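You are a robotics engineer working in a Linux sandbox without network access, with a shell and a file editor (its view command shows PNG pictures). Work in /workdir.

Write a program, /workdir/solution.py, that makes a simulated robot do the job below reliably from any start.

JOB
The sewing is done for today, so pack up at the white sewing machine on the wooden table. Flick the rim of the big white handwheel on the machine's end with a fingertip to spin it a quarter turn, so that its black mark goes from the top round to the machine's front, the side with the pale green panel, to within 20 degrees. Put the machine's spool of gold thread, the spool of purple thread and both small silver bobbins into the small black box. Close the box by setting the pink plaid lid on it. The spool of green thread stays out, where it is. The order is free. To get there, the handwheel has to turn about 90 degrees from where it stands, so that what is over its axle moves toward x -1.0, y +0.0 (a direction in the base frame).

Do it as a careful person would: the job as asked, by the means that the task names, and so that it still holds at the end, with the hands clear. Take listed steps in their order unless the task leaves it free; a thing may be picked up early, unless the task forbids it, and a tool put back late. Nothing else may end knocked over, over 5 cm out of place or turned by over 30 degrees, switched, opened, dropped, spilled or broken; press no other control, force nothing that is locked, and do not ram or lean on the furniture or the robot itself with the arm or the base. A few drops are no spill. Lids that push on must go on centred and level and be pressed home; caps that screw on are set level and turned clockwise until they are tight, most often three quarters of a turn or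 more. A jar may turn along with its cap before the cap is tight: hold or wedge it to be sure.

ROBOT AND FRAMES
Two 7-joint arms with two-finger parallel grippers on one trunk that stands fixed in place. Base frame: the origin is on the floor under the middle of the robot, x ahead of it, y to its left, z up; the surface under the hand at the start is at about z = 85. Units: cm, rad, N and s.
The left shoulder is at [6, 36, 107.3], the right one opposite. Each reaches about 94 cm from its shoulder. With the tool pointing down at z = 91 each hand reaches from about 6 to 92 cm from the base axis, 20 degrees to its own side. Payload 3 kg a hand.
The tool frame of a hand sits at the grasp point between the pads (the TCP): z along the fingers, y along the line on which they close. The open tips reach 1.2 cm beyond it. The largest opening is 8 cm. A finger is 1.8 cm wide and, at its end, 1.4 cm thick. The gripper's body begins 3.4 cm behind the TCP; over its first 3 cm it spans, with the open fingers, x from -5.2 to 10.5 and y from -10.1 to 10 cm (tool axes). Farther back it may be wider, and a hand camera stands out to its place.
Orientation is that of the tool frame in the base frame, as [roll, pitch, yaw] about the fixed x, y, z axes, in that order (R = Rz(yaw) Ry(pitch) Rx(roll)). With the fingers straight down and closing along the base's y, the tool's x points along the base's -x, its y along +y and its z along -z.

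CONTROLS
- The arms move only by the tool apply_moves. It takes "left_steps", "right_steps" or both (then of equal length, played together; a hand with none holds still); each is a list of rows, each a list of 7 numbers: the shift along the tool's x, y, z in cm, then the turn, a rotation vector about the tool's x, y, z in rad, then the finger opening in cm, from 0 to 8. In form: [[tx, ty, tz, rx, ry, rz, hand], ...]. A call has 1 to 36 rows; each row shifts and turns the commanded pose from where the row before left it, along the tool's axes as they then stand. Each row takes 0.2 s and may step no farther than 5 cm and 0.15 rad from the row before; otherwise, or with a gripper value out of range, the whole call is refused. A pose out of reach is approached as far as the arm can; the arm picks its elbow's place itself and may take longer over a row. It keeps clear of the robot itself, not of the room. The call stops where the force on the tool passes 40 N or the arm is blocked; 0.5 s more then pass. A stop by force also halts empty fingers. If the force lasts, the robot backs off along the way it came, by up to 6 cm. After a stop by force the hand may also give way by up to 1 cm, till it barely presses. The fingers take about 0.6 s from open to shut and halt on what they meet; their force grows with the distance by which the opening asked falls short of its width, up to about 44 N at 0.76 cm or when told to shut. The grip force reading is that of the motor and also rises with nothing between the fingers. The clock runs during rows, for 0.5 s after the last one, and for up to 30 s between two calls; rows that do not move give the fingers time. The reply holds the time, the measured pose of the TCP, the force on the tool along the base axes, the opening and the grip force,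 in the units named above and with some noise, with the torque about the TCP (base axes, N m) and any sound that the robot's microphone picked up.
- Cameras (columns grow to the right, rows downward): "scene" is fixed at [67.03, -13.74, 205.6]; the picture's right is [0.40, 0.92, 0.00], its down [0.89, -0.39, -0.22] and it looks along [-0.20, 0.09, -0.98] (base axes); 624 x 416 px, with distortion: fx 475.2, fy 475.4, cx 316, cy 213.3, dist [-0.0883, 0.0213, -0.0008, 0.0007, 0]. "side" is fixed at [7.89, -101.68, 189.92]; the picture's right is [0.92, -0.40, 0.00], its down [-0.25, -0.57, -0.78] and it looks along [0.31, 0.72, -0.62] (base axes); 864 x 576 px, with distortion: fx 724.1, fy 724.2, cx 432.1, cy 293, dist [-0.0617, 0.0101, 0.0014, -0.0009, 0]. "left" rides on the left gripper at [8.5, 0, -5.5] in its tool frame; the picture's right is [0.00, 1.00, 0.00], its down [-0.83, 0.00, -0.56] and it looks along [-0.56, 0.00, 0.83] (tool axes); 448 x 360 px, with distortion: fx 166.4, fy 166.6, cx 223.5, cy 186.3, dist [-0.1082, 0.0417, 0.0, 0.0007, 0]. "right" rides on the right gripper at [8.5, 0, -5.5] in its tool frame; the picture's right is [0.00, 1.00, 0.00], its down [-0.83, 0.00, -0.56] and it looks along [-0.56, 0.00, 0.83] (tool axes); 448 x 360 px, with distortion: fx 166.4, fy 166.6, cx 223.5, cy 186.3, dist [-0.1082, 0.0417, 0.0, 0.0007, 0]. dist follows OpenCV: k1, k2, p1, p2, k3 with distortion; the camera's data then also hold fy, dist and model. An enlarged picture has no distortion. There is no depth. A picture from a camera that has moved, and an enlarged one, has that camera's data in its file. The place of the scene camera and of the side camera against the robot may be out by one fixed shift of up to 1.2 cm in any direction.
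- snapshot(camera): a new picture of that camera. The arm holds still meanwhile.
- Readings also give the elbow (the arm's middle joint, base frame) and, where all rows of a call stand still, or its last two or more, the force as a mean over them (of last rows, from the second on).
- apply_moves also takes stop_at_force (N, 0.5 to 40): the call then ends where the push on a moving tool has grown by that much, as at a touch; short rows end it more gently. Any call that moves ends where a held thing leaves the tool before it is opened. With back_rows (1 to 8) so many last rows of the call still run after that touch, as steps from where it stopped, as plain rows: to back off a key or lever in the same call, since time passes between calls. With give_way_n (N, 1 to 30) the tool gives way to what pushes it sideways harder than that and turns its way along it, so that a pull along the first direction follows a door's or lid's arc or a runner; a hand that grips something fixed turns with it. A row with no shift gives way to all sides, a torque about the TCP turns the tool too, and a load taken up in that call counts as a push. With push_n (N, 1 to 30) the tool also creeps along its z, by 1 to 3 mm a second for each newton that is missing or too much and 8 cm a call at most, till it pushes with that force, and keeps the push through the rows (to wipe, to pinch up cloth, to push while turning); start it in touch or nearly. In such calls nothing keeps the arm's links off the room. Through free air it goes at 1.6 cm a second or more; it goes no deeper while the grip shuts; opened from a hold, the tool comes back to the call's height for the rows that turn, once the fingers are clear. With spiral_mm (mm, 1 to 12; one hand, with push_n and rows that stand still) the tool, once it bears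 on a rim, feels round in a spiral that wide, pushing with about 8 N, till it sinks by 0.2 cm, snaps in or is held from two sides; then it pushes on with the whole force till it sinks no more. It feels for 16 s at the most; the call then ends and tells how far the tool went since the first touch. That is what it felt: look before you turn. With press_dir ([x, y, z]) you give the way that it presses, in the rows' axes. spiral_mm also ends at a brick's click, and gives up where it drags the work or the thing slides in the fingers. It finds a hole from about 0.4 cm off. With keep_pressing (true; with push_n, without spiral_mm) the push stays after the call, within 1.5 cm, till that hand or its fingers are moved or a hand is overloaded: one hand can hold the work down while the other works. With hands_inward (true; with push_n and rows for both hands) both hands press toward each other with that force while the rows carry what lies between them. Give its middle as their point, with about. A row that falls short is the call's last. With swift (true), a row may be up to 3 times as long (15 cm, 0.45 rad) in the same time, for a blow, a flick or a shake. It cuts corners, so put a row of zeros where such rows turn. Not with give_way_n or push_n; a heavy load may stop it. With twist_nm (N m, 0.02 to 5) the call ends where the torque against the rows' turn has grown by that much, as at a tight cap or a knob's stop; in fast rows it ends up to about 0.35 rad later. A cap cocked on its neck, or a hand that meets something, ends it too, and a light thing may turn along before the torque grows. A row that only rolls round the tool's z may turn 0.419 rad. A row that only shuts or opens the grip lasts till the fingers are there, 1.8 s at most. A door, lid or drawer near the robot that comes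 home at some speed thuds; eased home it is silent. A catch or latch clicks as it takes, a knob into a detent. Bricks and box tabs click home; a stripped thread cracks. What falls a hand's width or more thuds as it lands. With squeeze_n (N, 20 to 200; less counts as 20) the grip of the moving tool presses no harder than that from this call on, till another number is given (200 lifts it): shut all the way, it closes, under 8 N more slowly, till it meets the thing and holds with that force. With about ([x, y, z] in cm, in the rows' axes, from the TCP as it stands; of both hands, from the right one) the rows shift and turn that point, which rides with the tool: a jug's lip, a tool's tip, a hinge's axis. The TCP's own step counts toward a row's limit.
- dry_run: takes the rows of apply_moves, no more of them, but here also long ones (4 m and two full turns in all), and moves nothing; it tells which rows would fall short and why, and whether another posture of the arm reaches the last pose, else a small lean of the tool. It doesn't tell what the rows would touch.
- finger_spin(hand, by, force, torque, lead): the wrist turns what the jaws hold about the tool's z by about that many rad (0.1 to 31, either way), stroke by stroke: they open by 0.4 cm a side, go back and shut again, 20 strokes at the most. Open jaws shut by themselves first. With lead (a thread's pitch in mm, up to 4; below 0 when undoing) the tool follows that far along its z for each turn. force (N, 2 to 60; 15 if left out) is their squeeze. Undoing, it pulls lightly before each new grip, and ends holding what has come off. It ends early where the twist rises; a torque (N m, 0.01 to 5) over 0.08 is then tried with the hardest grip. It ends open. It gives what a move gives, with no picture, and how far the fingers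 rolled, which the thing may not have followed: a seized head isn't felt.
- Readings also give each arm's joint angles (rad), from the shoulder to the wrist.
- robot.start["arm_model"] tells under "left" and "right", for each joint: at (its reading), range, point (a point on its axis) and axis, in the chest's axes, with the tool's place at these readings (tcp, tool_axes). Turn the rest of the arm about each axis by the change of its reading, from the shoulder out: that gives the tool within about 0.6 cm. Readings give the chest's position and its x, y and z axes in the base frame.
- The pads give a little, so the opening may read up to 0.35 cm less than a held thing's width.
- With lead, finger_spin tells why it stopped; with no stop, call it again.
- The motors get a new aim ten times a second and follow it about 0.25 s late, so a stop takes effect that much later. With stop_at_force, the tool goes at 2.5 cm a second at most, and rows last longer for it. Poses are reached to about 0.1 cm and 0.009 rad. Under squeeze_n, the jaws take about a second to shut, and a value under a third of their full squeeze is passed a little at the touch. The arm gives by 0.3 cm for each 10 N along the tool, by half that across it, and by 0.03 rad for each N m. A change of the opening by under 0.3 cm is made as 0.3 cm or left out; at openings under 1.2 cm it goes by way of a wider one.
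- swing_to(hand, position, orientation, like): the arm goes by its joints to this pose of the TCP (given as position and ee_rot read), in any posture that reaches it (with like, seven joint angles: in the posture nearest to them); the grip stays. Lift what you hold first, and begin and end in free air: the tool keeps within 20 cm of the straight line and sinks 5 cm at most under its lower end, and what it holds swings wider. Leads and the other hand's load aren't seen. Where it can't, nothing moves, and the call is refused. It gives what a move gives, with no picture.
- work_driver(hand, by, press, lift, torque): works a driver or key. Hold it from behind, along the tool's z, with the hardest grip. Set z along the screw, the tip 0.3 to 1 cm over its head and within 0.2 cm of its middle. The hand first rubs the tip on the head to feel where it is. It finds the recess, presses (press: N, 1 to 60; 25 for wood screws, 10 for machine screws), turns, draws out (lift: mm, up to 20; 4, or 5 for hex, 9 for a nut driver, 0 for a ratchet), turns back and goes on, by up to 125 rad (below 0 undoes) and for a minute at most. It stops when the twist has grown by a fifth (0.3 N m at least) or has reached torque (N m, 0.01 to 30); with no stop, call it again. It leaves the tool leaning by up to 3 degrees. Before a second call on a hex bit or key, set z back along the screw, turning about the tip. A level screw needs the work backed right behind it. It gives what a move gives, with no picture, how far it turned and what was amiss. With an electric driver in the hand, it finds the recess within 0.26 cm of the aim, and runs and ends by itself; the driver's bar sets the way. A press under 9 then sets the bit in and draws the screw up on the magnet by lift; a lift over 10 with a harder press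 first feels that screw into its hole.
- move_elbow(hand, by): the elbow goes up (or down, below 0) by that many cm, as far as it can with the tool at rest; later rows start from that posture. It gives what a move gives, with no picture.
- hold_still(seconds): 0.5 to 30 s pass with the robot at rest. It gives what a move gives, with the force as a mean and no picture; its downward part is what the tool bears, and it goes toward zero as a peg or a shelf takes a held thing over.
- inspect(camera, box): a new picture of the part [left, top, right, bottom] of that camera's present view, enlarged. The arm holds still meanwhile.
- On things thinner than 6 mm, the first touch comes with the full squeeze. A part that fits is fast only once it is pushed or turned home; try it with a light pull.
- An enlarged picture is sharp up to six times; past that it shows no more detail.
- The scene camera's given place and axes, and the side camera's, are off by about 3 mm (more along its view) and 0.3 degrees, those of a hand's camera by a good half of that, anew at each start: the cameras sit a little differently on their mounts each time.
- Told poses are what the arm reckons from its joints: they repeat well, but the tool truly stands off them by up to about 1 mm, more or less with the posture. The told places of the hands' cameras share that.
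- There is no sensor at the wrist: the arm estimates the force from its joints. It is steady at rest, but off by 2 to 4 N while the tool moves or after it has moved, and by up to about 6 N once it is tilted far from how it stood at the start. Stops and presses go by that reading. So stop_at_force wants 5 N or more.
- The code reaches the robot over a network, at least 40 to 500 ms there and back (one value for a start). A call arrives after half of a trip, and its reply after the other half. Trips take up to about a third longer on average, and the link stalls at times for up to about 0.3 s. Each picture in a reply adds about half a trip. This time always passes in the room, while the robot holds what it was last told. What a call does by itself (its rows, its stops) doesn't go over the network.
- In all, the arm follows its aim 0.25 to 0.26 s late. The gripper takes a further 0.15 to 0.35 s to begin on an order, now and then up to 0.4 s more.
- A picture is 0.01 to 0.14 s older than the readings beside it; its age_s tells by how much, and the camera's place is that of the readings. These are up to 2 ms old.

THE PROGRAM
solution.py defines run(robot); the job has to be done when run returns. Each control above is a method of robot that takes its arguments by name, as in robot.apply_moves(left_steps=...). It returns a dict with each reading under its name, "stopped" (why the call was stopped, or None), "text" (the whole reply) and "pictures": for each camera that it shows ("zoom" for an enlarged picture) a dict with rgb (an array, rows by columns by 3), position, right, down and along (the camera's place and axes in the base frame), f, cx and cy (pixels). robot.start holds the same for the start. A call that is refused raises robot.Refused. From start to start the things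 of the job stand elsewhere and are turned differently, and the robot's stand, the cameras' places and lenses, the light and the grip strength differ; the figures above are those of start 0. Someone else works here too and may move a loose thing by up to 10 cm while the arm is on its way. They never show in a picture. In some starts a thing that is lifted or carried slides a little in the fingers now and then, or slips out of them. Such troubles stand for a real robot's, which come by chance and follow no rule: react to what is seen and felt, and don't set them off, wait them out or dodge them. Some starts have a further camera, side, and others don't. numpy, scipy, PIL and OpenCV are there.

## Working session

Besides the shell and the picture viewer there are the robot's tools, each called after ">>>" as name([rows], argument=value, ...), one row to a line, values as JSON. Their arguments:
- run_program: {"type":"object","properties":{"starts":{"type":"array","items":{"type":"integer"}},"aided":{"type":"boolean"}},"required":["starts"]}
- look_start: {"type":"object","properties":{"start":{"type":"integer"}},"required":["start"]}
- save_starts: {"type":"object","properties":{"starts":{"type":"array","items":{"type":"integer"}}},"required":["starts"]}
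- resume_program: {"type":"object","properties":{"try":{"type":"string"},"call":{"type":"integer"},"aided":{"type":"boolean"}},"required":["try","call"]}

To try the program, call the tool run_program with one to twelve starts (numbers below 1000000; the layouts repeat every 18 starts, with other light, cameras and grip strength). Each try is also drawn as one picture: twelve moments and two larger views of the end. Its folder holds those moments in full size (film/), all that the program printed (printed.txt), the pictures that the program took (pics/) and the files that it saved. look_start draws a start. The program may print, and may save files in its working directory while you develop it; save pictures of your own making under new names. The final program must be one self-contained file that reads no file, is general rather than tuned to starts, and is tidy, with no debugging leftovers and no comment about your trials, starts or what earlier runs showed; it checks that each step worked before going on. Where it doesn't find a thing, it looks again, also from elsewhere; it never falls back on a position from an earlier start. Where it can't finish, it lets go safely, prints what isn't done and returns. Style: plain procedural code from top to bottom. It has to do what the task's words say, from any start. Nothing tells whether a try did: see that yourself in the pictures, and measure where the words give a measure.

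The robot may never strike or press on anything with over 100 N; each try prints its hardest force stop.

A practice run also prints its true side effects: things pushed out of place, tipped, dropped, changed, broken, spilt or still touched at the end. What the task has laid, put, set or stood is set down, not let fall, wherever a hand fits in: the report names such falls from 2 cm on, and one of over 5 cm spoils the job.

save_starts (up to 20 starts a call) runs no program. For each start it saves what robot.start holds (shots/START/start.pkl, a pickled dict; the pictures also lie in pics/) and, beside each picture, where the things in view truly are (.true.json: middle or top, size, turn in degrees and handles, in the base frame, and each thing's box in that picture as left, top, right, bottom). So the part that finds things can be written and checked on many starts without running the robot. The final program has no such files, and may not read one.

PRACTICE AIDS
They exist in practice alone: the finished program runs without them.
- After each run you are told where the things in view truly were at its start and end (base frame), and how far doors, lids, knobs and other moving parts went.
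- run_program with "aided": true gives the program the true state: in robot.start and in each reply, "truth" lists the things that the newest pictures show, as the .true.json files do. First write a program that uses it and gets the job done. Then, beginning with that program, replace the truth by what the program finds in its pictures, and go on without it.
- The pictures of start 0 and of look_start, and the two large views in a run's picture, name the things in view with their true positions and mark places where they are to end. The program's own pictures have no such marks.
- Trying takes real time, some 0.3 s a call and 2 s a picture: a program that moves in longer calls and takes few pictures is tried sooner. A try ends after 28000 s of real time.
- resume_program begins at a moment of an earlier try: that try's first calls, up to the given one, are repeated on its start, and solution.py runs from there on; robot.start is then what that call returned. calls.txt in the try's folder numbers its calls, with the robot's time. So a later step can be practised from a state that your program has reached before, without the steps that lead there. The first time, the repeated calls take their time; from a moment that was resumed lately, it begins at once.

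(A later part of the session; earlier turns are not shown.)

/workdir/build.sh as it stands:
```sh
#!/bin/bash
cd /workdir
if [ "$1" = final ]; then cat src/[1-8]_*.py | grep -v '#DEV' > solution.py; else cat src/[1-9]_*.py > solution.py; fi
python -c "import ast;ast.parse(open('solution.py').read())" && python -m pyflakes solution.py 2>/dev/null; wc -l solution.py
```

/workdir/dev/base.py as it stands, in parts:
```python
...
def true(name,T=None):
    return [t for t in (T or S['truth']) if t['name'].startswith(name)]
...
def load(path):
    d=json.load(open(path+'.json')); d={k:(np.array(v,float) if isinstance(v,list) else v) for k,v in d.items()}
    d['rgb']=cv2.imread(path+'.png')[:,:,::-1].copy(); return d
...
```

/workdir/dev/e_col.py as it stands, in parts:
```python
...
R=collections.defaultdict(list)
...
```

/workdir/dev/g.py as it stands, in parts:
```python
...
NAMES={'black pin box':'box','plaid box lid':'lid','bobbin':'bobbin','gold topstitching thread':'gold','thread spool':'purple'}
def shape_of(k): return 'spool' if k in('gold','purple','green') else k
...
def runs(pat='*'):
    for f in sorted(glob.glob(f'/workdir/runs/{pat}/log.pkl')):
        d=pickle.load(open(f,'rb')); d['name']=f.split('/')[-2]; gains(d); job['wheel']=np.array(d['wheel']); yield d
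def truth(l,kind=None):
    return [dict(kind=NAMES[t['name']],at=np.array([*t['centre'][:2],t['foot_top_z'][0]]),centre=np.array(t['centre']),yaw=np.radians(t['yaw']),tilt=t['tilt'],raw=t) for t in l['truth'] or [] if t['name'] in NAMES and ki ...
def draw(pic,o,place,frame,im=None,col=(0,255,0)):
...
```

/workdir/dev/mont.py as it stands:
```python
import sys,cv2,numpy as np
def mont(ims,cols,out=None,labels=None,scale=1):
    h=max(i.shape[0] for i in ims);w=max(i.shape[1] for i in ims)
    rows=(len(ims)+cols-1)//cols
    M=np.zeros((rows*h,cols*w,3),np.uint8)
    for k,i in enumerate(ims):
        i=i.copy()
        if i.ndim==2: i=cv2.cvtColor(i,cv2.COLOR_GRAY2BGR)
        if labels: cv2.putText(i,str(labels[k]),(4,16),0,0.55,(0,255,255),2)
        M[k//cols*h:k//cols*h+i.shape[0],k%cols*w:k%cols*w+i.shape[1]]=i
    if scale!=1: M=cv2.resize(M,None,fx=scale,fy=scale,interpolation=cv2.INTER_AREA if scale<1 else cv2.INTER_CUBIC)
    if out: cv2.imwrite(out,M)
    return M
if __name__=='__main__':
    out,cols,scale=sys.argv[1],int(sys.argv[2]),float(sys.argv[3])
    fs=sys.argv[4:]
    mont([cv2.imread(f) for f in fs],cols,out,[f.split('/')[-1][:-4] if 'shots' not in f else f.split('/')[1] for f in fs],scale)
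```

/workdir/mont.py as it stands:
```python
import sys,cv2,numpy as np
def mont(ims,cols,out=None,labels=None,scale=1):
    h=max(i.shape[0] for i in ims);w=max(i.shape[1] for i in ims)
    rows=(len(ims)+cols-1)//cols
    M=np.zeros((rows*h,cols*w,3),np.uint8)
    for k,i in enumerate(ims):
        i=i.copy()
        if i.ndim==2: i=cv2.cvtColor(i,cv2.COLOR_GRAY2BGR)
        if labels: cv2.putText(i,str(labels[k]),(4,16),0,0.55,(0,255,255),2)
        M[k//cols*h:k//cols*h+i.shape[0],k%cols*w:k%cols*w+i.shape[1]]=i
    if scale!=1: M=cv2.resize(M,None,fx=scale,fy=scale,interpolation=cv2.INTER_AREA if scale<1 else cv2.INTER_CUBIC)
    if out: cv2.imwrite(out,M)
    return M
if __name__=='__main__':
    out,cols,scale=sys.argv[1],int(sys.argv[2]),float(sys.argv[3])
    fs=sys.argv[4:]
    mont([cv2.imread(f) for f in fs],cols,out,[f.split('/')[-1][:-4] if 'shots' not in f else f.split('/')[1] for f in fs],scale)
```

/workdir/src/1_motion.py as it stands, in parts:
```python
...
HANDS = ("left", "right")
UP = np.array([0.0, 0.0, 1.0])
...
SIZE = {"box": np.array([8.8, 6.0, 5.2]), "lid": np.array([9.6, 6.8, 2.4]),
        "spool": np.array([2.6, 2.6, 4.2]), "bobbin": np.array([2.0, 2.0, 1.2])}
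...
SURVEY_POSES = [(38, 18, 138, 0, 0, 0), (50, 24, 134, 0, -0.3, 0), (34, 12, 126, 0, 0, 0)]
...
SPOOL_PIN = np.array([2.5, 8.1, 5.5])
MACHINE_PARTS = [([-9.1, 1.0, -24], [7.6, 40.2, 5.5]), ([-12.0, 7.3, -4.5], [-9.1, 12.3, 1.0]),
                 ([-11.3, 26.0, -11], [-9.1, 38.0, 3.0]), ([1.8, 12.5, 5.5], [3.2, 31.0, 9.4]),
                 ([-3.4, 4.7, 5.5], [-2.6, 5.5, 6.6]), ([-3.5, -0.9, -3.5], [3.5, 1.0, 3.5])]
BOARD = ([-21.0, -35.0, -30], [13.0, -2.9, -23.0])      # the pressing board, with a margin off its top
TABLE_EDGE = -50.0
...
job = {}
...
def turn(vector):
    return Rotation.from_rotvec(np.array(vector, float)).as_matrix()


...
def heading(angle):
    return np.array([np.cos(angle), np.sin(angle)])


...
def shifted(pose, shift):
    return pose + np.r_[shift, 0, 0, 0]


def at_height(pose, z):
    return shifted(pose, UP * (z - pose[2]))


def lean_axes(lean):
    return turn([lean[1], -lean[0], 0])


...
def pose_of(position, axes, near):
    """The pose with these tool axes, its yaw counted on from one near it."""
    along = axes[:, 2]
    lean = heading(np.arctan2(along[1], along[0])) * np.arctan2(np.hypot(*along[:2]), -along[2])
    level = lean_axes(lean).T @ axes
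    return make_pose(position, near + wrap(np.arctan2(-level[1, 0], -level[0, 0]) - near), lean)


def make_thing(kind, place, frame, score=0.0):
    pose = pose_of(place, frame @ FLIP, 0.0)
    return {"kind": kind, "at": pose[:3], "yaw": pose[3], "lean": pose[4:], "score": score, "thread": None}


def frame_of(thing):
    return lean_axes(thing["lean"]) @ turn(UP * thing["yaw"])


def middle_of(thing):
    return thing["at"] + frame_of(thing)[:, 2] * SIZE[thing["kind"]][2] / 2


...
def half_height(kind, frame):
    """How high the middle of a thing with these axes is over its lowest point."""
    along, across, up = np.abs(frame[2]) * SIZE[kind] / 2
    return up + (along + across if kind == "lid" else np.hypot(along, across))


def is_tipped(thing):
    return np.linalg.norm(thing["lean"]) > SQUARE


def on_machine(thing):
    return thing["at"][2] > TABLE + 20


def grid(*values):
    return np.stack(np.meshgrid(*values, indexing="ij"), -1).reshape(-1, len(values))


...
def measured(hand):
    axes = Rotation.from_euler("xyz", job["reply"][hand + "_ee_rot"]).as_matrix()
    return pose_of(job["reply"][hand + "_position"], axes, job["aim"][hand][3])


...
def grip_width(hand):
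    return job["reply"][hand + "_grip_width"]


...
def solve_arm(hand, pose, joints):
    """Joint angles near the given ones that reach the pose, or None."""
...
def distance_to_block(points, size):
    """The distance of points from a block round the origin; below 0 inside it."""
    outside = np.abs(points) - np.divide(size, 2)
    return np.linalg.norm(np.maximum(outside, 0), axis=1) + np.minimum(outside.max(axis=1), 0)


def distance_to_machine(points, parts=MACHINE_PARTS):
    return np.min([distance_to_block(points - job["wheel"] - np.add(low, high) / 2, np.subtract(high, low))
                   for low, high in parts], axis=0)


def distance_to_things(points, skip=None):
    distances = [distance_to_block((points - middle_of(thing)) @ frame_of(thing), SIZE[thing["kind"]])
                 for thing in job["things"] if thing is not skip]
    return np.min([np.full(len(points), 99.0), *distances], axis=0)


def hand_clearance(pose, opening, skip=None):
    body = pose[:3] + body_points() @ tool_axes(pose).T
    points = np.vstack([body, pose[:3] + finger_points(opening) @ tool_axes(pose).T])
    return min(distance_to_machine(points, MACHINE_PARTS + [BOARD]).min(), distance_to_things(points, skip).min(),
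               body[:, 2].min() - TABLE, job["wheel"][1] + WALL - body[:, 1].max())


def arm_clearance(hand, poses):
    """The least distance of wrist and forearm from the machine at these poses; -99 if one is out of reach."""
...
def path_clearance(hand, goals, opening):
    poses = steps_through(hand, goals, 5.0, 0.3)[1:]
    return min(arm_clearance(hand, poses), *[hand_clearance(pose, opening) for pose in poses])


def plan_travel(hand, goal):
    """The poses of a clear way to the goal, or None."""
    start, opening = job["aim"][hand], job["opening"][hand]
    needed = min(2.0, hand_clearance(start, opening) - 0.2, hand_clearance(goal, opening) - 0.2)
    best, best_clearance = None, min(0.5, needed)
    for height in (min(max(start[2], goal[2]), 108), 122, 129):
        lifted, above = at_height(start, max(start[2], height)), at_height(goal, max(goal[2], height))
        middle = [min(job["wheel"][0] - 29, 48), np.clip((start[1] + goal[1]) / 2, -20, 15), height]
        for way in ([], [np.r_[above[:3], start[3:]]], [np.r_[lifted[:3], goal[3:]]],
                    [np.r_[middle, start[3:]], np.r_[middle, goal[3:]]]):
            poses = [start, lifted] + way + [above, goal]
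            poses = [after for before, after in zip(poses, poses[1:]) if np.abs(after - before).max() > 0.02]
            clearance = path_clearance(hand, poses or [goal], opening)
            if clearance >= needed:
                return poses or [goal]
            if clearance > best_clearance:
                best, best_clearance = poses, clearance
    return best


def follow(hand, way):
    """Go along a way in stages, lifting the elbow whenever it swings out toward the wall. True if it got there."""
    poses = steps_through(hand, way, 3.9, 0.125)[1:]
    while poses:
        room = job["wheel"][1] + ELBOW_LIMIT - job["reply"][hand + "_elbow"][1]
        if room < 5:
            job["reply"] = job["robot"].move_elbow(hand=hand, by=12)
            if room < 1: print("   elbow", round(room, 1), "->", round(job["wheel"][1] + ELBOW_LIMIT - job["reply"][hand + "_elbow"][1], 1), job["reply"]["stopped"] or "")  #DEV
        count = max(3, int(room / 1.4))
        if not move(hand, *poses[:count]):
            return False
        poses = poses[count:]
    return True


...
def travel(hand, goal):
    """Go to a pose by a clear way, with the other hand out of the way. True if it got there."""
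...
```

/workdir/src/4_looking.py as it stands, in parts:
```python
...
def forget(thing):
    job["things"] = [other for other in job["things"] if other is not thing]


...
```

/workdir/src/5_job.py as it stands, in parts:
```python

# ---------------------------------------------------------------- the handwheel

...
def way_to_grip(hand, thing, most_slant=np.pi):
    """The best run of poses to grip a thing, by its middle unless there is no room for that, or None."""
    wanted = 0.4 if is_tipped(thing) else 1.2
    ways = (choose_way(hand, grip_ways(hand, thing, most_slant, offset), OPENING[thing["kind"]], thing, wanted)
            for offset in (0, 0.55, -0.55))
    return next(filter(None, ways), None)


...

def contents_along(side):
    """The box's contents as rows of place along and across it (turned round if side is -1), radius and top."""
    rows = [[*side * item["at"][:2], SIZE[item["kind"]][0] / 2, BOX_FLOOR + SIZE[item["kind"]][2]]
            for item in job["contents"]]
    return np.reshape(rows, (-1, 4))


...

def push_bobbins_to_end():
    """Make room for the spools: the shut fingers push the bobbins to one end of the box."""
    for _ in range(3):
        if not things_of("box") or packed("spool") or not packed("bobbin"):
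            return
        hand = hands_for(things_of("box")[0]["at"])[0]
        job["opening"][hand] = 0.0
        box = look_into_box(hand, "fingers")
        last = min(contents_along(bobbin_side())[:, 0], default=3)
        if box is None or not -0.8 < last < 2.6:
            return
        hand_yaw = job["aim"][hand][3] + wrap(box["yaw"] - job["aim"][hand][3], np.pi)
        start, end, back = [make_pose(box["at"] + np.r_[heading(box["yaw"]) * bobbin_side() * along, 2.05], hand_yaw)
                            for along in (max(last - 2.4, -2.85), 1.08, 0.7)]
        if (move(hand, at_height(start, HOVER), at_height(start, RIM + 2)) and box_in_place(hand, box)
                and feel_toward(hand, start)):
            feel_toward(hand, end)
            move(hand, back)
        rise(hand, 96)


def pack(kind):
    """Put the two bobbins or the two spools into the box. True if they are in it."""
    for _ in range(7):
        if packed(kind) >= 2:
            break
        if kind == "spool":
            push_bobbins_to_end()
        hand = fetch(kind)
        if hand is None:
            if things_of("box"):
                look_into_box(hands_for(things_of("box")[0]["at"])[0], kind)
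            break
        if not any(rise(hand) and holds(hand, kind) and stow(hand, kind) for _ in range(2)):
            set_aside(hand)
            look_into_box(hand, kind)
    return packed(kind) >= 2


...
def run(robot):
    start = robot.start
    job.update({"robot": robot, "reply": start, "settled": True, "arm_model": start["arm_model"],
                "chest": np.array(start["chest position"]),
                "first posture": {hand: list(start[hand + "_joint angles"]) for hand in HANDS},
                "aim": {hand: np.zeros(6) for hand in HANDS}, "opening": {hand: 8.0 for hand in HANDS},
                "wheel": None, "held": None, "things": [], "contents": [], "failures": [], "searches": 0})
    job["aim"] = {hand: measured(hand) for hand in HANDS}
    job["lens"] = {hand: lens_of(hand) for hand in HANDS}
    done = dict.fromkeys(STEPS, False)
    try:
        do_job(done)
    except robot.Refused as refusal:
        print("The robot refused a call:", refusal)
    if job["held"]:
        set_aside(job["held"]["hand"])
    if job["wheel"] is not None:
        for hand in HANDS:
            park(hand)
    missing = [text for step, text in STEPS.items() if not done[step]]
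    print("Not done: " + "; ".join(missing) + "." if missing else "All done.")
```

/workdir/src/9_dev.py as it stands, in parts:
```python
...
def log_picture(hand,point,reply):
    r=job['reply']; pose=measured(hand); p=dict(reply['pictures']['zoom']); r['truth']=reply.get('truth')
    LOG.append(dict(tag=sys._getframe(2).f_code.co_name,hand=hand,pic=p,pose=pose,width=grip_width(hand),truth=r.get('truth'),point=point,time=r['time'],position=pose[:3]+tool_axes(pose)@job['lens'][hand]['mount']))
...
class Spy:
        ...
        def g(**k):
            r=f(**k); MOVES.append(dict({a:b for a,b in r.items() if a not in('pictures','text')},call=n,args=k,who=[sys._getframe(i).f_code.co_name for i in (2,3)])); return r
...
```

```bash
cd /workdir; head -12 runs/031_start113/printed.txt | cut -c1-170; cat > dev/t18.py <<'E'
exec(open('/workdir/dev/g.py').read())
d=next(runs('031_start113')); st=d['start']
job.update(arm_model=st['arm_model'],chest=np.array(st['chest position']),reply=d['moves'][-1],aim={h:np.zeros(6) for h in HANDS},opening={h:3.4 for h in HANDS},failures=[])
job['aim']={h:measured(h) for h in HANDS}
bob=make_thing('bobbin',np.array([55.2,12.1,85]),np.eye(3)); job['things']=[bob]
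print(job['wheel'])
for h in HANDS:
    w=way_to_grip(h,bob); print(h,w)
    print([hand_clearance(p,3.4,bob).round(2) for p in w],[round(arm_clearance(h,[p]),2) for p in w])
    print([(z,hand_clearance(at_height(w[0],z),3.4).round(2)) for z in range(99,125,2)])
    print(plan_travel(h,w[0]))
E
python dev/t18.py
```

```text
   calib left [ 8.5  -0.03 -5.5 ] 0.68
   calib right [ 8.55 -0.02 -5.61] 0.66
   SEARCH t 16.1 #12 gold(72,15|0.45) box(22,-5|0.44) lid(38,13|0.54) purple(39,-5|0.71) spool(35,-25|0.67 ERR 20.9) bobbin(55,12|0.67) bobbin(28,20|0.48)
   wheel -3 (8) score 0.40 moved [-0.3  0.2 -0. ] err [-0.05  0.2  -0.  ] -0.0
   wheel 79 (7) score 0.40 moved [-0.  -0.1 -0. ] err [-0.09  0.15 -0.01] 78.3
   wheel 80 (6) score 0.38 moved [ 0.  0. -0.] err [-0.07  0.16 -0.03] 79.5
   wheel 89 (7) score 0.38 moved [-0.  0.  0.] err [-0.07  0.18 -0.01] 87.8
   set aside r bobbin rel [-0.1  0.   0.8] tilt 0 w 1.92 at [29.9  3.  86.4] t 82.4 
   TRAVEL FAILED left [52.2 12.1 99.   0.   0.2  0. ] True
   TRAVEL FAILED left [52.2 12.1 99.   0.   0.2  0. ] True
   TRAVEL FAILED left [52.2 12.1 99.   0.   0.2  0. ] True
   TRAVEL FAILED left [52.2 12.1 99.   0.   0.2  0. ] True
[ 68.93   7.08 108.99]
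left [array([51.06, 12.1 , 99.  ,  0.  ,  0.3 ,  0.  ]), array([53.71, 12.1 , 90.44,  0.  ,  0.3 ,  0.  ]), array([54.89, 12.1 , 86.62,  0.  ,  0.3 ,  0.  ])]
[np.float64(2.03), np.float64(2.15), np.float64(0.97)] [np.float64(6.95), np.float64(3.58), np.float64(2.88)]
[(99, np.float64(2.03)), (101, np.float64(1.9)), (103, np.float64(1.9)), (105, np.float64(1.9)), (107, np.float64(2.61)), (109, np.float64(4.24)), (111, np.float64(4.63)), (113, np.float64(5.1)), (115, np.float64(6.21)), (117, np.float64(7.68)), (119, np.float64(8.36)), (121, np.float64(9.4)), (123, np.float64(10.72))]
[array([ 51.06,  12.1 , 108.  ,   0.  ,   0.3 ,   0.  ]), array([51.06, 12.1 , 99.  ,  0.  ,  0.3 ,  0.  ])]
right [array([51.06, 12.1 , 99.  ,  0.  ,  0.3 ,  0.  ]), array([53.71, 12.1 , 90.44,  0.  ,  0.3 ,  0.  ]), array([54.89, 12.1 , 86.62,  0.  ,  0.3 ,  0.  ])]
[np.float64(2.03), np.float64(2.15), np.float64(0.97)] [np.float64(6.99), np.float64(3.57), np.float64(2.91)]
[(99, np.float64(2.03)), (101, np.float64(1.9)), (103, np.float64(1.9)), (105, np.float64(1.9)), (107, np.float64(2.61)), (109, np.float64(4.24)), (111, np.float64(4.63)), (113, np.float64(5.1)), (115, np.float64(6.21)), (117, np.float64(7.68)), (119, np.float64(8.36)), (121, np.float64(9.4)), (123, np.float64(10.72))]
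[array([ 51.06,  12.1 , 108.  ,   0.  ,   0.3 ,   0.  ]), array([51.06, 12.1 , 99.  ,  0.  ,  0.3 ,  0.  ])]
```

```bash
cd /workdir; python - <<'E'
def sub(f,a,b,n=1):
    s=open(f).read(); assert s.count(a)==n,(f,a,s.count(a)); open(f,'w').write(s.replace(a,b))
s=open('src/1_motion.py').read()
i=s.index('def plan_travel('); k=s.index('def follow(')
s=s[:i]+'''def routes(start, goal):
    """Ways from one pose to another: low ones first, then higher, then those that keep back from the machine."""
    for back, height in grid([0, 6], [min(max(start[2], goal[2]), 108), 122, 129]):
        first, last = [shifted(end, [-back * (end[0] > job["wheel"][0] - 26 and end[2] < 112), 0, 0])
                       for end in (start, goal)]
        lifted, above = at_height(first, max(start[2], height)), at_height(last, max(goal[2], height))
        middle = [min(job["wheel"][0] - 29, 48), np.clip((start[1] + goal[1]) / 2, -20, 15), height]
        for way in ([], [np.r_[above[:3], start[3:]]], [np.r_[lifted[:3], goal[3:]]],
                    [np.r_[middle, start[3:]], np.r_[middle, goal[3:]]]):
            poses = [start, first, lifted, *way, above, last, goal]
            yield [after for before, after in zip(poses, poses[1:]) if np.abs(after - before).max() > 0.02] or [goal]


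def plan_travel(hand, goal):
    """The poses of a clear way to the goal, or None."""
    start, opening = job["aim"][hand], job["opening"][hand]
    needed = min(2.0, hand_clearance(start, opening) - 0.2, hand_clearance(goal, opening) - 0.2)
    best, best_clearance = None, min(0.5, needed)
    for poses in routes(start, goal):
        clearance = path_clearance(hand, poses, opening)
        if clearance >= needed:
            return poses
        if clearance > best_clearance:
            best, best_clearance = poses, clearance
    return best


'''+s[k:]
open('src/1_motion.py','w').write(s)
E
cat >> dev/t18.py <<'E'
g=np.array([52.2,12.1,99,0,.2,0])
print([(z,hand_clearance(at_height(g,z),3.4).round(2).item()) for z in range(99,125,2)])
for h in HANDS:
    t=time.time(); print(plan_travel(h,g),time.time()-t)
E
python dev/t18.py | tail -3
```

```text
[(99, 0.82), (101, 0.31), (103, 0.31), (105, 0.31), (107, 1.41), (109, 3.21), (111, 3.32), (113, 4.11), (115, 5.38), (117, 6.66), (119, 7.38), (121, 8.51), (123, 9.93)]
[array([ 46.2,  12.1, 108. ,   0. ,   0.2,   0. ]), array([46.2, 12.1, 99. ,  0. ,  0.2,  0. ]), array([52.2, 12.1, 99. ,  0. ,  0.2,  0. ])] 0.5046508312225342
[array([ 46.2,  12.1, 108. ,   0. ,   0.2,   0. ]), array([46.2, 12.1, 99. ,  0. ,  0.2,  0. ]), array([52.2, 12.1, 99. ,  0. ,  0.2,  0. ])] 0.6713302135467529
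```

```bash
cd /workdir; sed -i 's/(\[-12.0, 7.3, -4.5\], \[-9.1, 12.3, 1.0\])/([-12.4, 7.3, -4.5], [-9.1, 12.3, 1.0])/' src/1_motion.py; cat > dev/fake.py <<'E'
# kinematic stand-in: python dev/fake.py first last
exec(open('/workdir/dev/g.py').read())
import json,io,contextlib
for f in sorted(glob.glob('/workdir/src/[15]_*.py')): exec(compile(open(f).read(),f,'exec'),G)
NOTE=[]
def layout(n):
    T={}
    for f in glob.glob(f'/workdir/shots/{n}/pics/*.true.json'):
        d=json.load(open(f))
        for t in (d if isinstance(d,list) else d['things']): T[(t['name'],*t['centre'])]=t
    st=pickle.load(open(f'/workdir/shots/{n}/start.pkl','rb'))
    W=[np.array(t['centre']) for t in T.values() if t['name']=='handwheel'][0]
    things=[]
    for t in T.values():
        if t['name'] in NAMES:
            k=NAMES[t['name']]; th=make_thing(shape_of(k),np.array([*t['centre'][:2],t['foot_top_z'][0]]),turn(UP*np.radians(t['yaw'])),0.6)
            th['thread']=k if k in('gold','purple') else None
            if k=='purple' and np.linalg.norm(th['at'][:2]-W[:2]-[-34,-32])<0.3: continue
            things.append(th)
    things.append(dict(make_thing('spool',np.r_[W[:2]+[-34,-32],85],np.eye(3),.6),thread='green'))
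    return st,W,things
def gap(th,others):
    pts=middle_of(th)+(grid(*[[-.5,0,.5]]*2,[0])*SIZE[th['kind']]*(0.8 if SIZE[th['kind']][0]<4 else 1)*([1,1,1]))@frame_of(th).T
    if is_tipped(th): pts=middle_of(th)+(grid(*[[-.5,0,.5]]*3)*SIZE[th['kind']])@frame_of(th).T
    keep=job['things']; job['things']=[o for o in others if o is not th]
    g=min(distance_to_things(pts).min(),distance_to_machine(pts,MACHINE_PARTS+[BOARD]).min(),pts[:,0].min()-job['wheel'][0]-TABLE_EDGE+1); job['things']=keep
    return g
class Fake:
    class Refused(Exception): pass
    def __init__(s,st): s.start=st; s.r={k:v for k,v in st.items() if k!='pictures'}; s.n=0
    def pose(s,h): return np.array(s.r[h+'_position']),Rotation.from_euler('xyz',s.r[h+'_ee_rot']).as_matrix()
    def put(s,h,p,A,q):
        s.r=dict(s.r); s.r[h+'_position']=p; s.r[h+'_ee_rot']=Rotation.from_matrix(A).as_euler('xyz'); s.r[h+'_joint angles']=q; s.r[h+'_elbow']=np.array([0,0,0.])
    def apply_moves(s,**k):
        h=[a for a in k if a.endswith('_steps')][0][:-6]; s.n+=1; s.r=dict(s.r,stopped=None,time=s.n)
        assert len(k[h+'_steps'])<=36
        for row in k[h+'_steps']:
            assert np.linalg.norm(row[:3])<=5 and np.linalg.norm(row[3:6])<=0.15 and 0<=row[6]<=8,row
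            p,A=s.pose(h); p=p+A@row[:3]; A=A@turn(row[3:6]); q=np.array(s.r[h+'_joint angles'])
            if any(row[:6]):
                q0=q+0.15*(np.array(s.start[h+'_joint angles'])-q)*[0,0,1,0,0,0,0]; q1=solve_arm(h,pose_of(p,A,0),q0)
                if q1 is None: q1=solve_arm(h,pose_of(p,A,0),q)
                if q1 is None: NOTE.append('ik'); q1=q
                s.put(h,p,A,q1)
            held=S['held']
            if held and held[0]==h:
                th=held[1]; th.update(make_thing(th['kind'],p+A@held[2],A@held[3],.6),thread=th['thread'])
                if row[6]>SIZE[th['kind']][1]+0.25: release(0)
                elif any(row[:3]) and p[2]>92 and S['slips'] and S['rng'].random()<0.02:
                    S['slips']-=1; release(1); s.r['stopped']='the held thing left the tool'; s.r[h+'_grip_width']=row[6]; return s.r
            elif not any(row[:6]) and row[6]<s.r[h+'_grip_width']:
                for th in S['world']:
                    if np.linalg.norm(middle_of(th)-p)<2.3 and th['kind']!='box' and row[6]<SIZE[th['kind']][1]: S['held']=(h,th,(th['at']-p)@A,A.T@frame_of(th))
            elif row[6]==0 and any(row[:2]) and p[2]<89.5:
                for th in S['world']:
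                    if th['kind']!='box' and gap_to(th,p)<1.0: th['at']=th['at']+np.r_[(A@row[:3])[:2],0]
            held=S['held']; s.r[h+'_grip_width']=SIZE[held[1]['kind']][1]-0.1 if held and held[0]==h else row[6]
        return s.r
    def hold_still(s,**k): return s.r
    def move_elbow(s,**k): return s.r
    def swing_to(s,hand,position,orientation,like):
        A=Rotation.from_euler('xyz',orientation).as_matrix(); q=solve_arm(hand,pose_of(position,A,0),like); NOTE.append('swing')
        if q is None: raise s.Refused
        s.put(hand,np.array(position),A,q); return s.r
def gap_to(th,p): return distance_to_block((np.r_[p[:2],middle_of(th)[2]]-middle_of(th))[None]@frame_of(th),SIZE[th['kind']])[0]
def wbox(): return [t for t in S['world'] if t['kind']=='box'][0]
def release(slip):
    h,th,*_=S['held']; S['held']=None; m=middle_of(th); rng=S['rng']; k=th['kind']; b=wbox()
    if not slip and gap_to(b,m)<0:
        S['world']=[t for t in S['world'] if t is not th]; S['in'].append(dict(kind=k,at=np.r_[((m-b['at'])@frame_of(b))[:2],0])); return
    tipped=k!='lid' and (rng.random()<0.5 if slip else abs(frame_of(th)[2,2])<0.8)
    for i in range(500):
        F=lean_axes(np.pi/2*heading(rng.uniform(0,6.3))) if tipped else turn(UP*th['yaw'])
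        c=np.r_[m[:2]+rng.normal(size=2)*(3*slip+0.03*i),85+half_height(k,F)]
        th.update(make_thing(k,c-F[:,2]*SIZE[k][2]/2,F,.6),thread=th['thread'])
        if gap(th,S['world'])>0.1: break
    if slip: NOTE.append(f"slip {k} {'tipped' if tipped else ''} gap {gap(th,S['world']):.1f}")
def calibrate(h): return True
def lens_of(h): return None
def find_gold_on_pin(): return next((dict(t) for t in S['world'] if on_machine(t) and t['thread']=='gold'),None)
def see_wheel(): S['w']+=1; return 0.0 if S['w']==1 else 1.57
def free(): return [t for t in S['world'] if not(S['held'] and S['held'][1] is t)]
def search(hands=HANDS):
    pose=np.array(SURVEY_POSES[job["searches"]%3],float); job["searches"]+=1
    for hand in hands: travel(hand, pose*[1,1 if hand=="left" else -1,1,1,1,1])
    job['things']=[dict(t) for t in free()]
def look_again(hand,thing):
    if thing['kind']==S['victim'] and S['rng'].random()<0.5 and not on_machine(thing):
        th=min([t for t in free() if t['kind']==thing['kind']],key=lambda t:np.linalg.norm(t['at']-thing['at'])); at=th['at']; S['victim']=None
        for _ in range(200):
            th['at']=at+np.r_[heading(S['rng'].uniform(0,6.3))*S['rng'].uniform(5,10),0]
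            if gap(th,S['world'])>1.5: break
        else: th['at']=at
        NOTE.append(f"moved {th['kind']} gap {gap(th,S['world']):.1f}")
    c=[t for t in free() if t['kind']==thing['kind'] and np.linalg.norm(t['at']-thing['at'])<12 and thing['thread'] in(None,t['thread'])]
    if not c: forget(thing); return False
    t=min(c,key=lambda t:np.linalg.norm(t['at']-thing['at'])); thing.update(t,at=t['at']+np.r_[S['rng'].normal(size=2)*.05,0])
    if thing['kind']=='box': job['contents']=[dict(i) for i in S['in']]
    return True
def push_bobbins_to_end():
    for i,it in enumerate(S['in'][:2]):
        if it['kind']=='bobbin': it['at']=np.array([3.05,1.2-2.4*i,0])
    real_push()
def in_hand(hand,kind):
    h=S['held']; return dict(at=h[2]*[1,1,1],axes=h[3]) if h and h[0]==hand else None
def box_in_place(*a): return True
def lid_is_on(*a): return any(i['kind']=='lid' for i in S['in'])
def trace(*a): pass
def inject(*a): pass
_s=open('/workdir/src/5_job.py').read(); _g=dict(G); exec(_s[_s.index('def push_bobbins_to_end'):_s.index('def pack(')].replace('def push_bobbins_to_end','def real_push'),G)
if __name__=='__main__':
  for seed in range(int(sys.argv[1]),int(sys.argv[2])):
    st,W,world=layout(seed%18); rng=np.random.default_rng(seed); NOTE.clear(); job.clear()
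    S=dict(world=world,held=None,rng=rng,w=0,slips=2,victim=['bobbin','spool','box','lid'][seed//18%4]); S['in']=[]
    out=io.StringIO(); t=time.time(); R=Fake(st)
    with contextlib.redirect_stdout(out):
        try: run(R)
        except Exception:
            import traceback; print(traceback.format_exc())
    L=out.getvalue().splitlines(); ok=L[-1]=='All done.'
    bad=collections.Counter(' '.join(l.split()[:2]) for l in L[:-1] if 'untwist' not in l and 'MOVE F' not in l)
    print(seed,'OK ' if ok else 'FAIL',R.n,'%.0fs'%(time.time()-t),dict(collections.Counter(NOTE)),dict(bad),flush=True)
    if not ok or len(sys.argv)>3:
        print('\n'.join('     '+l[:170] for l in (L if len(sys.argv)>3 else list(dict.fromkeys(L))[-7:])))
        print('     W',W,[(t['thread'] or t['kind'],middle_of(t).round(1).tolist(),round(float(t['yaw']),2),t['lean'].round(1).tolist()) for t in S['world']],flush=True)
E
timeout 500 python dev/fake.py 0 6
```

```text
0 OK  179 44s {'moved bobbin gap 5.5': 1, 'slip spool  gap 5.9': 1, 'slip spool tipped gap 5.3': 1} {}
1 OK  214 42s {'moved bobbin gap 3.4': 1, 'slip bobbin  gap 0.6': 1, 'slip spool tipped gap 4.9': 1} {'TRAVEL FAILED': 2}
2 OK  197 46s {'moved bobbin gap 6.1': 1, 'slip bobbin tipped gap 1.8': 1, 'slip bobbin  gap 2.5': 1} {'TRAVEL FAILED': 2}
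3 OK  163 22s {'moved bobbin gap 5.0': 1, 'slip bobbin  gap 2.3': 1, 'slip lid  gap 0.1': 1, 'ik': 51, 'swing': 1} {'SWING right': 1}
4 OK  203 40s {'moved bobbin gap 7.2': 1, 'slip spool tipped gap 6.3': 1, 'slip spool  gap 3.9': 1} {'TRAVEL FAILED': 1}
5 OK  231 41s {'moved bobbin gap 4.5': 1, 'slip bobbin  gap 5.9': 1, 'slip bobbin tipped gap 1.0': 1, 'ik': 28, 'swing': 1} {'SWING left': 1}
```

```bash
cd /workdir; ./build.sh; export OMP_NUM_THREADS=1 OPENBLAS_NUM_THREADS=1; nohup python dev/fake.py 6 110 > v/fake1.txt 2>&1 &
sleep 1
```

```text
1570 solution.py
```

>>> run_program(starts=[113,124,125,126,127,128,129,130,131,132,133,134], aided=true)

```text
start 113: the program ran to its end; ended at 357 s after 256 calls; force stops 0; side effects: none; picture: runs/032_start113/film.png
truly, at the start (base frame, cm): handwheel middle [69.0, 6.9, 109.0], turned to -0.0 degrees (shut 0.0, open 360.0); bobbin middle [27.9, 19.7, 85.6], turned -94.0 degrees; black pin box middle [22.0, -5.4, 87.6], turned -95.0 degrees; bobbin middle [55.3, 12.2, 85.6], turned 40.0 degrees; gold topstitching thread middle [71.5, 15.0, 116.6], turned -90.0 degrees; thread spool middle [39.5, -4.7, 87.1], turned -160.0 degrees; plaid box lid middle [38.1, 12.6, 86.2], turned 171.0 degrees
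truly, at the end (base frame, cm): handwheel middle [69.0, 6.9, 109.0], turned to 85.1 degrees (shut 0.0, open 360.0); bobbin middle [23.3, -2.6, 86.0], turned -103.0 degrees; black pin box middle [21.7, -5.4, 87.6], turned -95.0 degrees; bobbin middle [20.7, -2.3, 86.0], turned 94.0 degrees; gold topstitching thread middle [22.8, -6.3, 87.5], turned -94.0 degrees; thread spool middle [20.5, -4.7, 87.5], turned -75.0 degrees; plaid box lid middle [21.7, -5.4, 89.6], turned 85.0 degrees; stitch dial middle [58.5, 16.7, 107.2], turned to -40.0 degrees (shut -40.0, open 40.0)
truly, parts that move: handwheel turns from 0 (shut) to 360 (open) degrees: -0 at the start, -0 to 85.1 on the way, 85.1 at the end; stitch dial turns from -40 (shut) to 40 (open) degrees: -40 at the start, -40 to -40 on the way, -40 at the end; sewing machine power key slides from 0 (shut) to 2 (open) mm: -0 at the start, -0 to -0 on the way, -0 at the end; iron heat dial turns from 0 (shut) to 270 (open) degrees: 0 at the start, 0 to 0 on the way, 0 at the end; presser foot lever turns from 0 (shut) to 45 (open) degrees: 0 at the start, 0 to 0 on the way, 0 at the end
   calib left [ 8.5  -0.03 -5.5 ] 0.68
   calib right [ 8.55 -0.02 -5.61] 0.66
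   SEARCH t 16.1 #12 gold(72,15|0.46) box(22,-5|0.45) lid(38,12|0.54) purple(39,-5|0.71) spool(35,-25|0.68 ERR 20.8) bobbin(55,12|0.67) bobbin(28,20|0.50)
   wheel -3 (7) score 0.40 moved [-0.3  0.2 -0. ] err [-0.03  0.17 -0.02] -0.0
   wheel 86 (6) score 0.40 moved [-0. -0. -0.] err [-0.06  0.16 -0.02] 85.1
   set aside r bobbin rel [-0.1  0.1  0.8] tilt 1 w 1.92 at [30.   3.  86.4] t 64.0 
   gripped yaw 0.0 slant 0.30 l bobbin rel [0.1 0.1 1. ] tilt 0 w 1.92 at [55.1 12.1 86.6] t 127.3 
   set aside l bobbin rel [0.1 0.1 1. ] tilt 0 w 1.92 at [35.7  3.  86.6] t 135.6 stopped in row 5 (left hand): the force on the tool changed 
   gripped yaw 0.0 slant 0.20 l spool rel [0.4 0.1 1.8] tilt 0 w 2.55 at [ 71.5  15.  118.4] t 261.4 
   set aside l spool rel [0.4 0.  1.8] tilt 0 w 2.55 at [46.3  3.  88.9] t 271.2 stopped in row 5 (left hand): the force on the tool changed 
   lid width 6.6
   MOVE FAILED left 342.3 [ 0.  -0.1 -0. ] [21.9 -5.6 92.5 -1.7 -0.1  0.1] elbow [8.8, 28.62, 138.99] : the held thing left the tool; the commanded pose i
   lid on: z 0.04 tilt 0.022 score 0.62 [-0.2  0.3]
All done.
t 356.5 [('s', -0.9, -1.3), ('s', 0.6, 1.2), ('b', 2.9, -1.3), ('b', 3.0, 1.2)]

start 124: the program ran to its end; ended at 342 s after 251 calls; force stops 0; side effects: none; picture: runs/032_start124/film.png
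truly, at the start (base frame, cm): handwheel middle [69.0, 1.9, 109.0], turned to -0.0 degrees (shut 0.0, open 360.0); bobbin middle [55.6, 31.3, 85.6], turned 42.0 degrees; black pin box middle [22.9, -3.1, 87.6], turned -93.0 degrees; bobbin middle [34.5, 0.5, 85.6], turned 138.0 degrees; gold topstitching thread middle [71.5, 10.0, 116.6], turned -90.0 degrees; thread spool middle [44.7, -32.2, 87.1], turned 159.0 degrees; plaid box lid middle [29.8, 13.1, 86.2], turned -147.0 degrees; stitch dial middle [58.5, 11.7, 107.2], turned to -40.0 degrees (shut -40.0, open 40.0)
truly, at the end (base frame, cm): handwheel middle [69.0, 1.9, 109.0], turned to 84.3 degrees (shut 0.0, open 360.0); bobbin middle [21.9, -0.6, 86.0], turned 46.0 degrees; black pin box middle [23.3, -3.6, 87.6], turned -93.0 degrees; bobbin middle [24.4, -0.7, 86.0], turned 169.0 degrees; gold topstitching thread middle [24.2, -4.5, 87.5], turned -64.0 degrees; thread spool middle [21.9, -2.9, 87.5], turned 156.0 degrees; plaid box lid middle [23.3, -3.6, 89.6], turned -94.0 degrees
truly, parts that move: handwheel turns from 0 (shut) to 360 (open) degrees: -0 at the start, -0 to 84.3 on the way, 84.3 at the end; stitch dial turns from -40 (shut) to 40 (open) degrees: -40 at the start, -40 to -40 on the way, -40 at the end; presser foot lever turns from 0 (shut) to 45 (open) degrees: 0 at the start, 0 to 0 on the way, 0 at the end; iron heat dial turns from 0 (shut) to 270 (open) degrees: 0 at the start, 0 to 0 on the way, 0 at the end; sewing machine power key slides from 0 (shut) to 2 (open) mm: -0 at the start, -0 to -0 on the way, -0 at the end
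   calib left [ 8.59 -0.08 -5.42] 0.63
   calib right [ 8.48  0.08 -5.82] 0.68
   SEARCH t 15.8 #12 gold(71,10|0.40) box(23,-3|0.53) lid(30,13|0.49) purple(45,-32|0.70) green(35,-30|0.55) bobbin(34,0|0.65) bobbin(56,31|0.62)
   wheel -3 (8) score 0.37 moved [ 0.1  0.1 -0. ] err [ 0.06  0.04 -0.03] -0.0
   wheel 85 (7) score 0.38 moved [-0.  0. -0.] err [ 0.04  0.06 -0.05] 84.3
   gripped yaw 0.0 slant 0.42 l bobbin rel [ 0.1 -0.   1.1] tilt 0 w 1.95 at [55.2 31.3 86.7] t 100.5 
   set aside l bobbin rel [ 0.1 -0.   1.1] tilt 1 w 1.95 at [45.6  6.  86.7] t 109.3 
   untwist left 0.82 -> 0.182 144.3 
   gripped yaw -0.8 slant 0.20 l spool rel [ 0.3 -0.   1.7] tilt 0 w 2.48 at [ 71.4  10.1 118.4] t 245.6 
   set aside l spool rel [ 0.3 -0.   1.7] tilt 0 w 2.48 at [46.4  8.9 88.9] t 255.1 
   lid on: z 0.03 tilt 0.015 score 0.68 [ 0.3 -0.3]
All done.
t 341.7 [('s', 0.6, 1.4), ('s', -0.9, -1.0), ('b', 3.0, -1.0), ('b', 2.9, 1.5)]

start 125: the program ran to its end; ended at 385 s after 276 calls; force stops 0; side effects: none; picture: runs/032_start125/film.png
truly, at the start (base frame, cm): handwheel middle [69.0, 1.9, 109.0], turned to -0.0 degrees (shut 0.0, open 360.0); bobbin middle [52.9, 28.4, 85.6], turned -52.0 degrees; black pin box middle [35.7, -5.9, 87.6], turned 2.0 degrees; bobbin middle [39.8, 27.7, 85.6], turned 49.0 degrees; gold topstitching thread middle [71.5, 10.0, 116.6], turned -90.0 degrees; thread spool middle [27.1, -33.8, 87.1], turned -33.0 degrees; plaid box lid middle [28.6, 17.9, 86.2], turned 128.0 degrees; stitch dial middle [58.5, 11.7, 107.2], turned to -40.0 degrees (shut -40.0, open 40.0)
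truly, at the end (base frame, cm): handwheel middle [69.0, 1.9, 109.0], turned to 87.9 degrees (shut 0.0, open 360.0); bobbin middle [33.2, -4.5, 86.0], turned -142.0 degrees; black pin box middle [36.2, -5.6, 87.6], turned 2.0 degrees; bobbin middle [33.4, -6.9, 86.0], turned -44.0 degrees; gold topstitching thread middle [36.9, -4.4, 87.5], turned -179.0 degrees; thread spool middle [35.7, -7.0, 87.5], turned 44.0 degrees; plaid box lid middle [36.2, -5.6, 89.6], turned -178.0 degrees
truly, parts that move: handwheel turns from 0 (shut) to 360 (open) degrees: -0 at the start, -0 to 87.9 on the way, 87.9 at the end; stitch dial turns from -40 (shut) to 40 (open) degrees: -40 at the start, -40 to -40 on the way, -40 at the end; presser foot lever turns from 0 (shut) to 45 (open) degrees: 0 at the start, 0 to 0 on the way, 0 at the end; iron heat dial turns from 0 (shut) to 270 (open) degrees: 0 at the start, 0 to 0 on the way, 0 at the end
   calib left [ 8.2  -0.01 -5.45] 0.65
   calib right [ 8.63 -0.02 -5.5 ] 0.66
   SEARCH t 15.0 #12 gold(71,10|0.36) box(36,-6|0.60) lid(28,18|0.60) purple(27,-34|0.64) green(35,-30|0.57) bobbin(53,28|0.66) bobbin(40,28|0.57)
   wheel -3 (7) score 0.40 moved [ 0.1  0.3 -0. ] err [-0.09  0.15 -0.  ] -0.0
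   wheel 79 (6) score 0.41 moved [-0.  0. -0.] err [-0.11  0.15 -0.03] 78.8
   wheel 80 (6) score 0.42 moved [ 0. -0.  0.] err [-0.09  0.13 -0.02] 80.0
   wheel 89 (7) score 0.40 moved [-0.  0. -0.] err [-0.11  0.14 -0.03] 87.9
   gripped yaw 0.0 slant 0.20 l bobbin rel [0.  0.  0.9] tilt 0 w 1.91 at [52.7 28.4 86.5] t 116.1 
   set aside l bobbin rel [0.  0.1 0.9] tilt 0 w 1.91 at [45.8 15.  86.5] t 123.8 
   seen spool lean [0. 0.] [ 26.9 -33.7  85. ] -> [ 27.  -33.8  85. ] score 0.65 err 0.14 t 201.2 #36
   gripped yaw 0.3 slant -0.55 r spool rel [-0.9 -0.   1.2] tilt 0 w 2.51 at [ 26.9 -33.8  88.6] t 219.5 
   set aside r spool rel [-0.9  0.   1.2] tilt 0 w 2.51 at [ 42.2 -15.1  88.6] t 227.2 
   gripped yaw 0.0 slant 0.20 l spool rel [0.3 0.  1.8] tilt 0 w 2.55 at [ 71.4  10.  118.4] t 288.0 
   set aside l spool rel [ 0.3 -0.   1.8] tilt 0 w 2.55 at [46.2  9.1 88.9] t 297.4 
   wall score 0.38 box err 0.52 t 373.3 #62
   lid on: z 0.03 tilt 0.021 score 0.63 [0.4 0.2]
All done.
t 384.6 [('s', -0.6, -1.4), ('s', 0.7, 1.2), ('b', -2.9, 1.1), ('b', -2.9, -1.2)]

start 126: the program ran to its end; ended at 371 s after 252 calls; force stops 0; side effects: none; picture: runs/032_start126/film.png
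truly, at the start (base frame, cm): handwheel middle [79.0, 1.9, 109.0], turned to -0.0 degrees (shut 0.0, open 360.0); bobbin middle [65.6, 31.3, 85.6], turned 40.0 degrees; black pin box middle [35.5, -3.4, 87.6], turned 7.0 degrees; bobbin middle [51.9, 14.0, 85.6], turned 64.0 degrees; gold topstitching thread middle [81.5, 10.0, 116.6], turned -90.0 degrees; thread spool middle [49.5, -40.4, 87.1], turned 118.0 degrees; plaid box lid middle [42.1, 10.9, 86.2], turned 122.0 degrees
truly, at the end (base frame, cm): handwheel middle [79.0, 1.9, 109.0], turned to 93.2 degrees (shut 0.0, open 360.0); bobbin middle [38.2, -2.2, 86.0], turned -39.0 degrees; black pin box middle [35.3, -3.8, 87.6], turned 7.0 degrees; bobbin middle [38.4, -4.5, 86.0], turned -20.0 degrees; gold topstitching thread middle [34.5, -5.0, 87.5], turned 37.0 degrees; thread spool middle [35.8, -2.4, 87.5], turned -147.0 degrees; plaid box lid middle [35.2, -3.7, 89.6], turned -173.0 degrees
truly, parts that move: handwheel turns from 0 (shut) to 360 (open) degrees: -0 at the start, -0 to 93.2 on the way, 93.2 at the end; stitch dial turns from -40 (shut) to 40 (open) degrees: -40 at the start, -40 to -40 on the way, -40 at the end; iron heat dial turns from 0 (shut) to 270 (open) degrees: 0 at the start, 0 to 0 on the way, 0 at the end; presser foot lever turns from 0 (shut) to 45 (open) degrees: 0 at the start, 0 to 0 on the way, 0 at the end; sewing machine power key slides from 0 (shut) to 2 (open) mm: -0 at the start, -0 to -0 on the way, -0 at the end
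   calib left [ 8.74  0.04 -5.57] 0.73
   calib right [ 8.48  0.08 -5.22] 0.69
   SEARCH t 16.1 #12 gold(82,10|0.39) box(36,-3|0.60) lid(42,11|0.57) purple(50,-40|0.68) green(45,-30|0.68) bobbin(66,31|0.64) bobbin(52,14|0.61)
   wheel -3 (8) score 0.39 moved [-0.2  0.2  0. ] err [0.01 0.13 0.02] -0.0
   wheel 94 (6) score 0.40 moved [-0. -0. -0.] err [ 0.    0.11 -0.  ] 93.2
   gripped yaw 0.0 slant 0.42 l bobbin rel [ 0.1 -0.   1.2] tilt 0 w 1.95 at [65.2 31.3 86.7] t 107.1 
   set aside l bobbin rel [0.2 0.  1.2] tilt 1 w 1.95 at [55.6 21.  86.8] t 115.4 
   seen spool lean [0. 0.] [ 81.7   9.9 114.5] -> [ 81.6  10.  114.5] score 0.36 err 0.12 t 255.5 #40
   gripped yaw -3.1 slant -0.55 l spool rel [-0.9 -0.   1.1] tilt 0 w 2.58 at [ 81.7  10.  118. ] t 270.3 
   set aside l spool rel [-0.9 -0.   1.1] tilt 0 w 2.58 at [56.4  9.  88.6] t 280.2 
   lid on: z 0.05 tilt 0.014 score 0.69 [-0.3 -0.3]
All done.
t 370.8 [('s', 0.7, 1.3), ('s', -0.9, -1.2), ('b', 3.0, -1.1), ('b', 3.1, 1.1)]

start 127: the program ran to its end; ended at 521 s after 313 calls; force stops 0; side effects: none; picture: runs/032_start127/film.png
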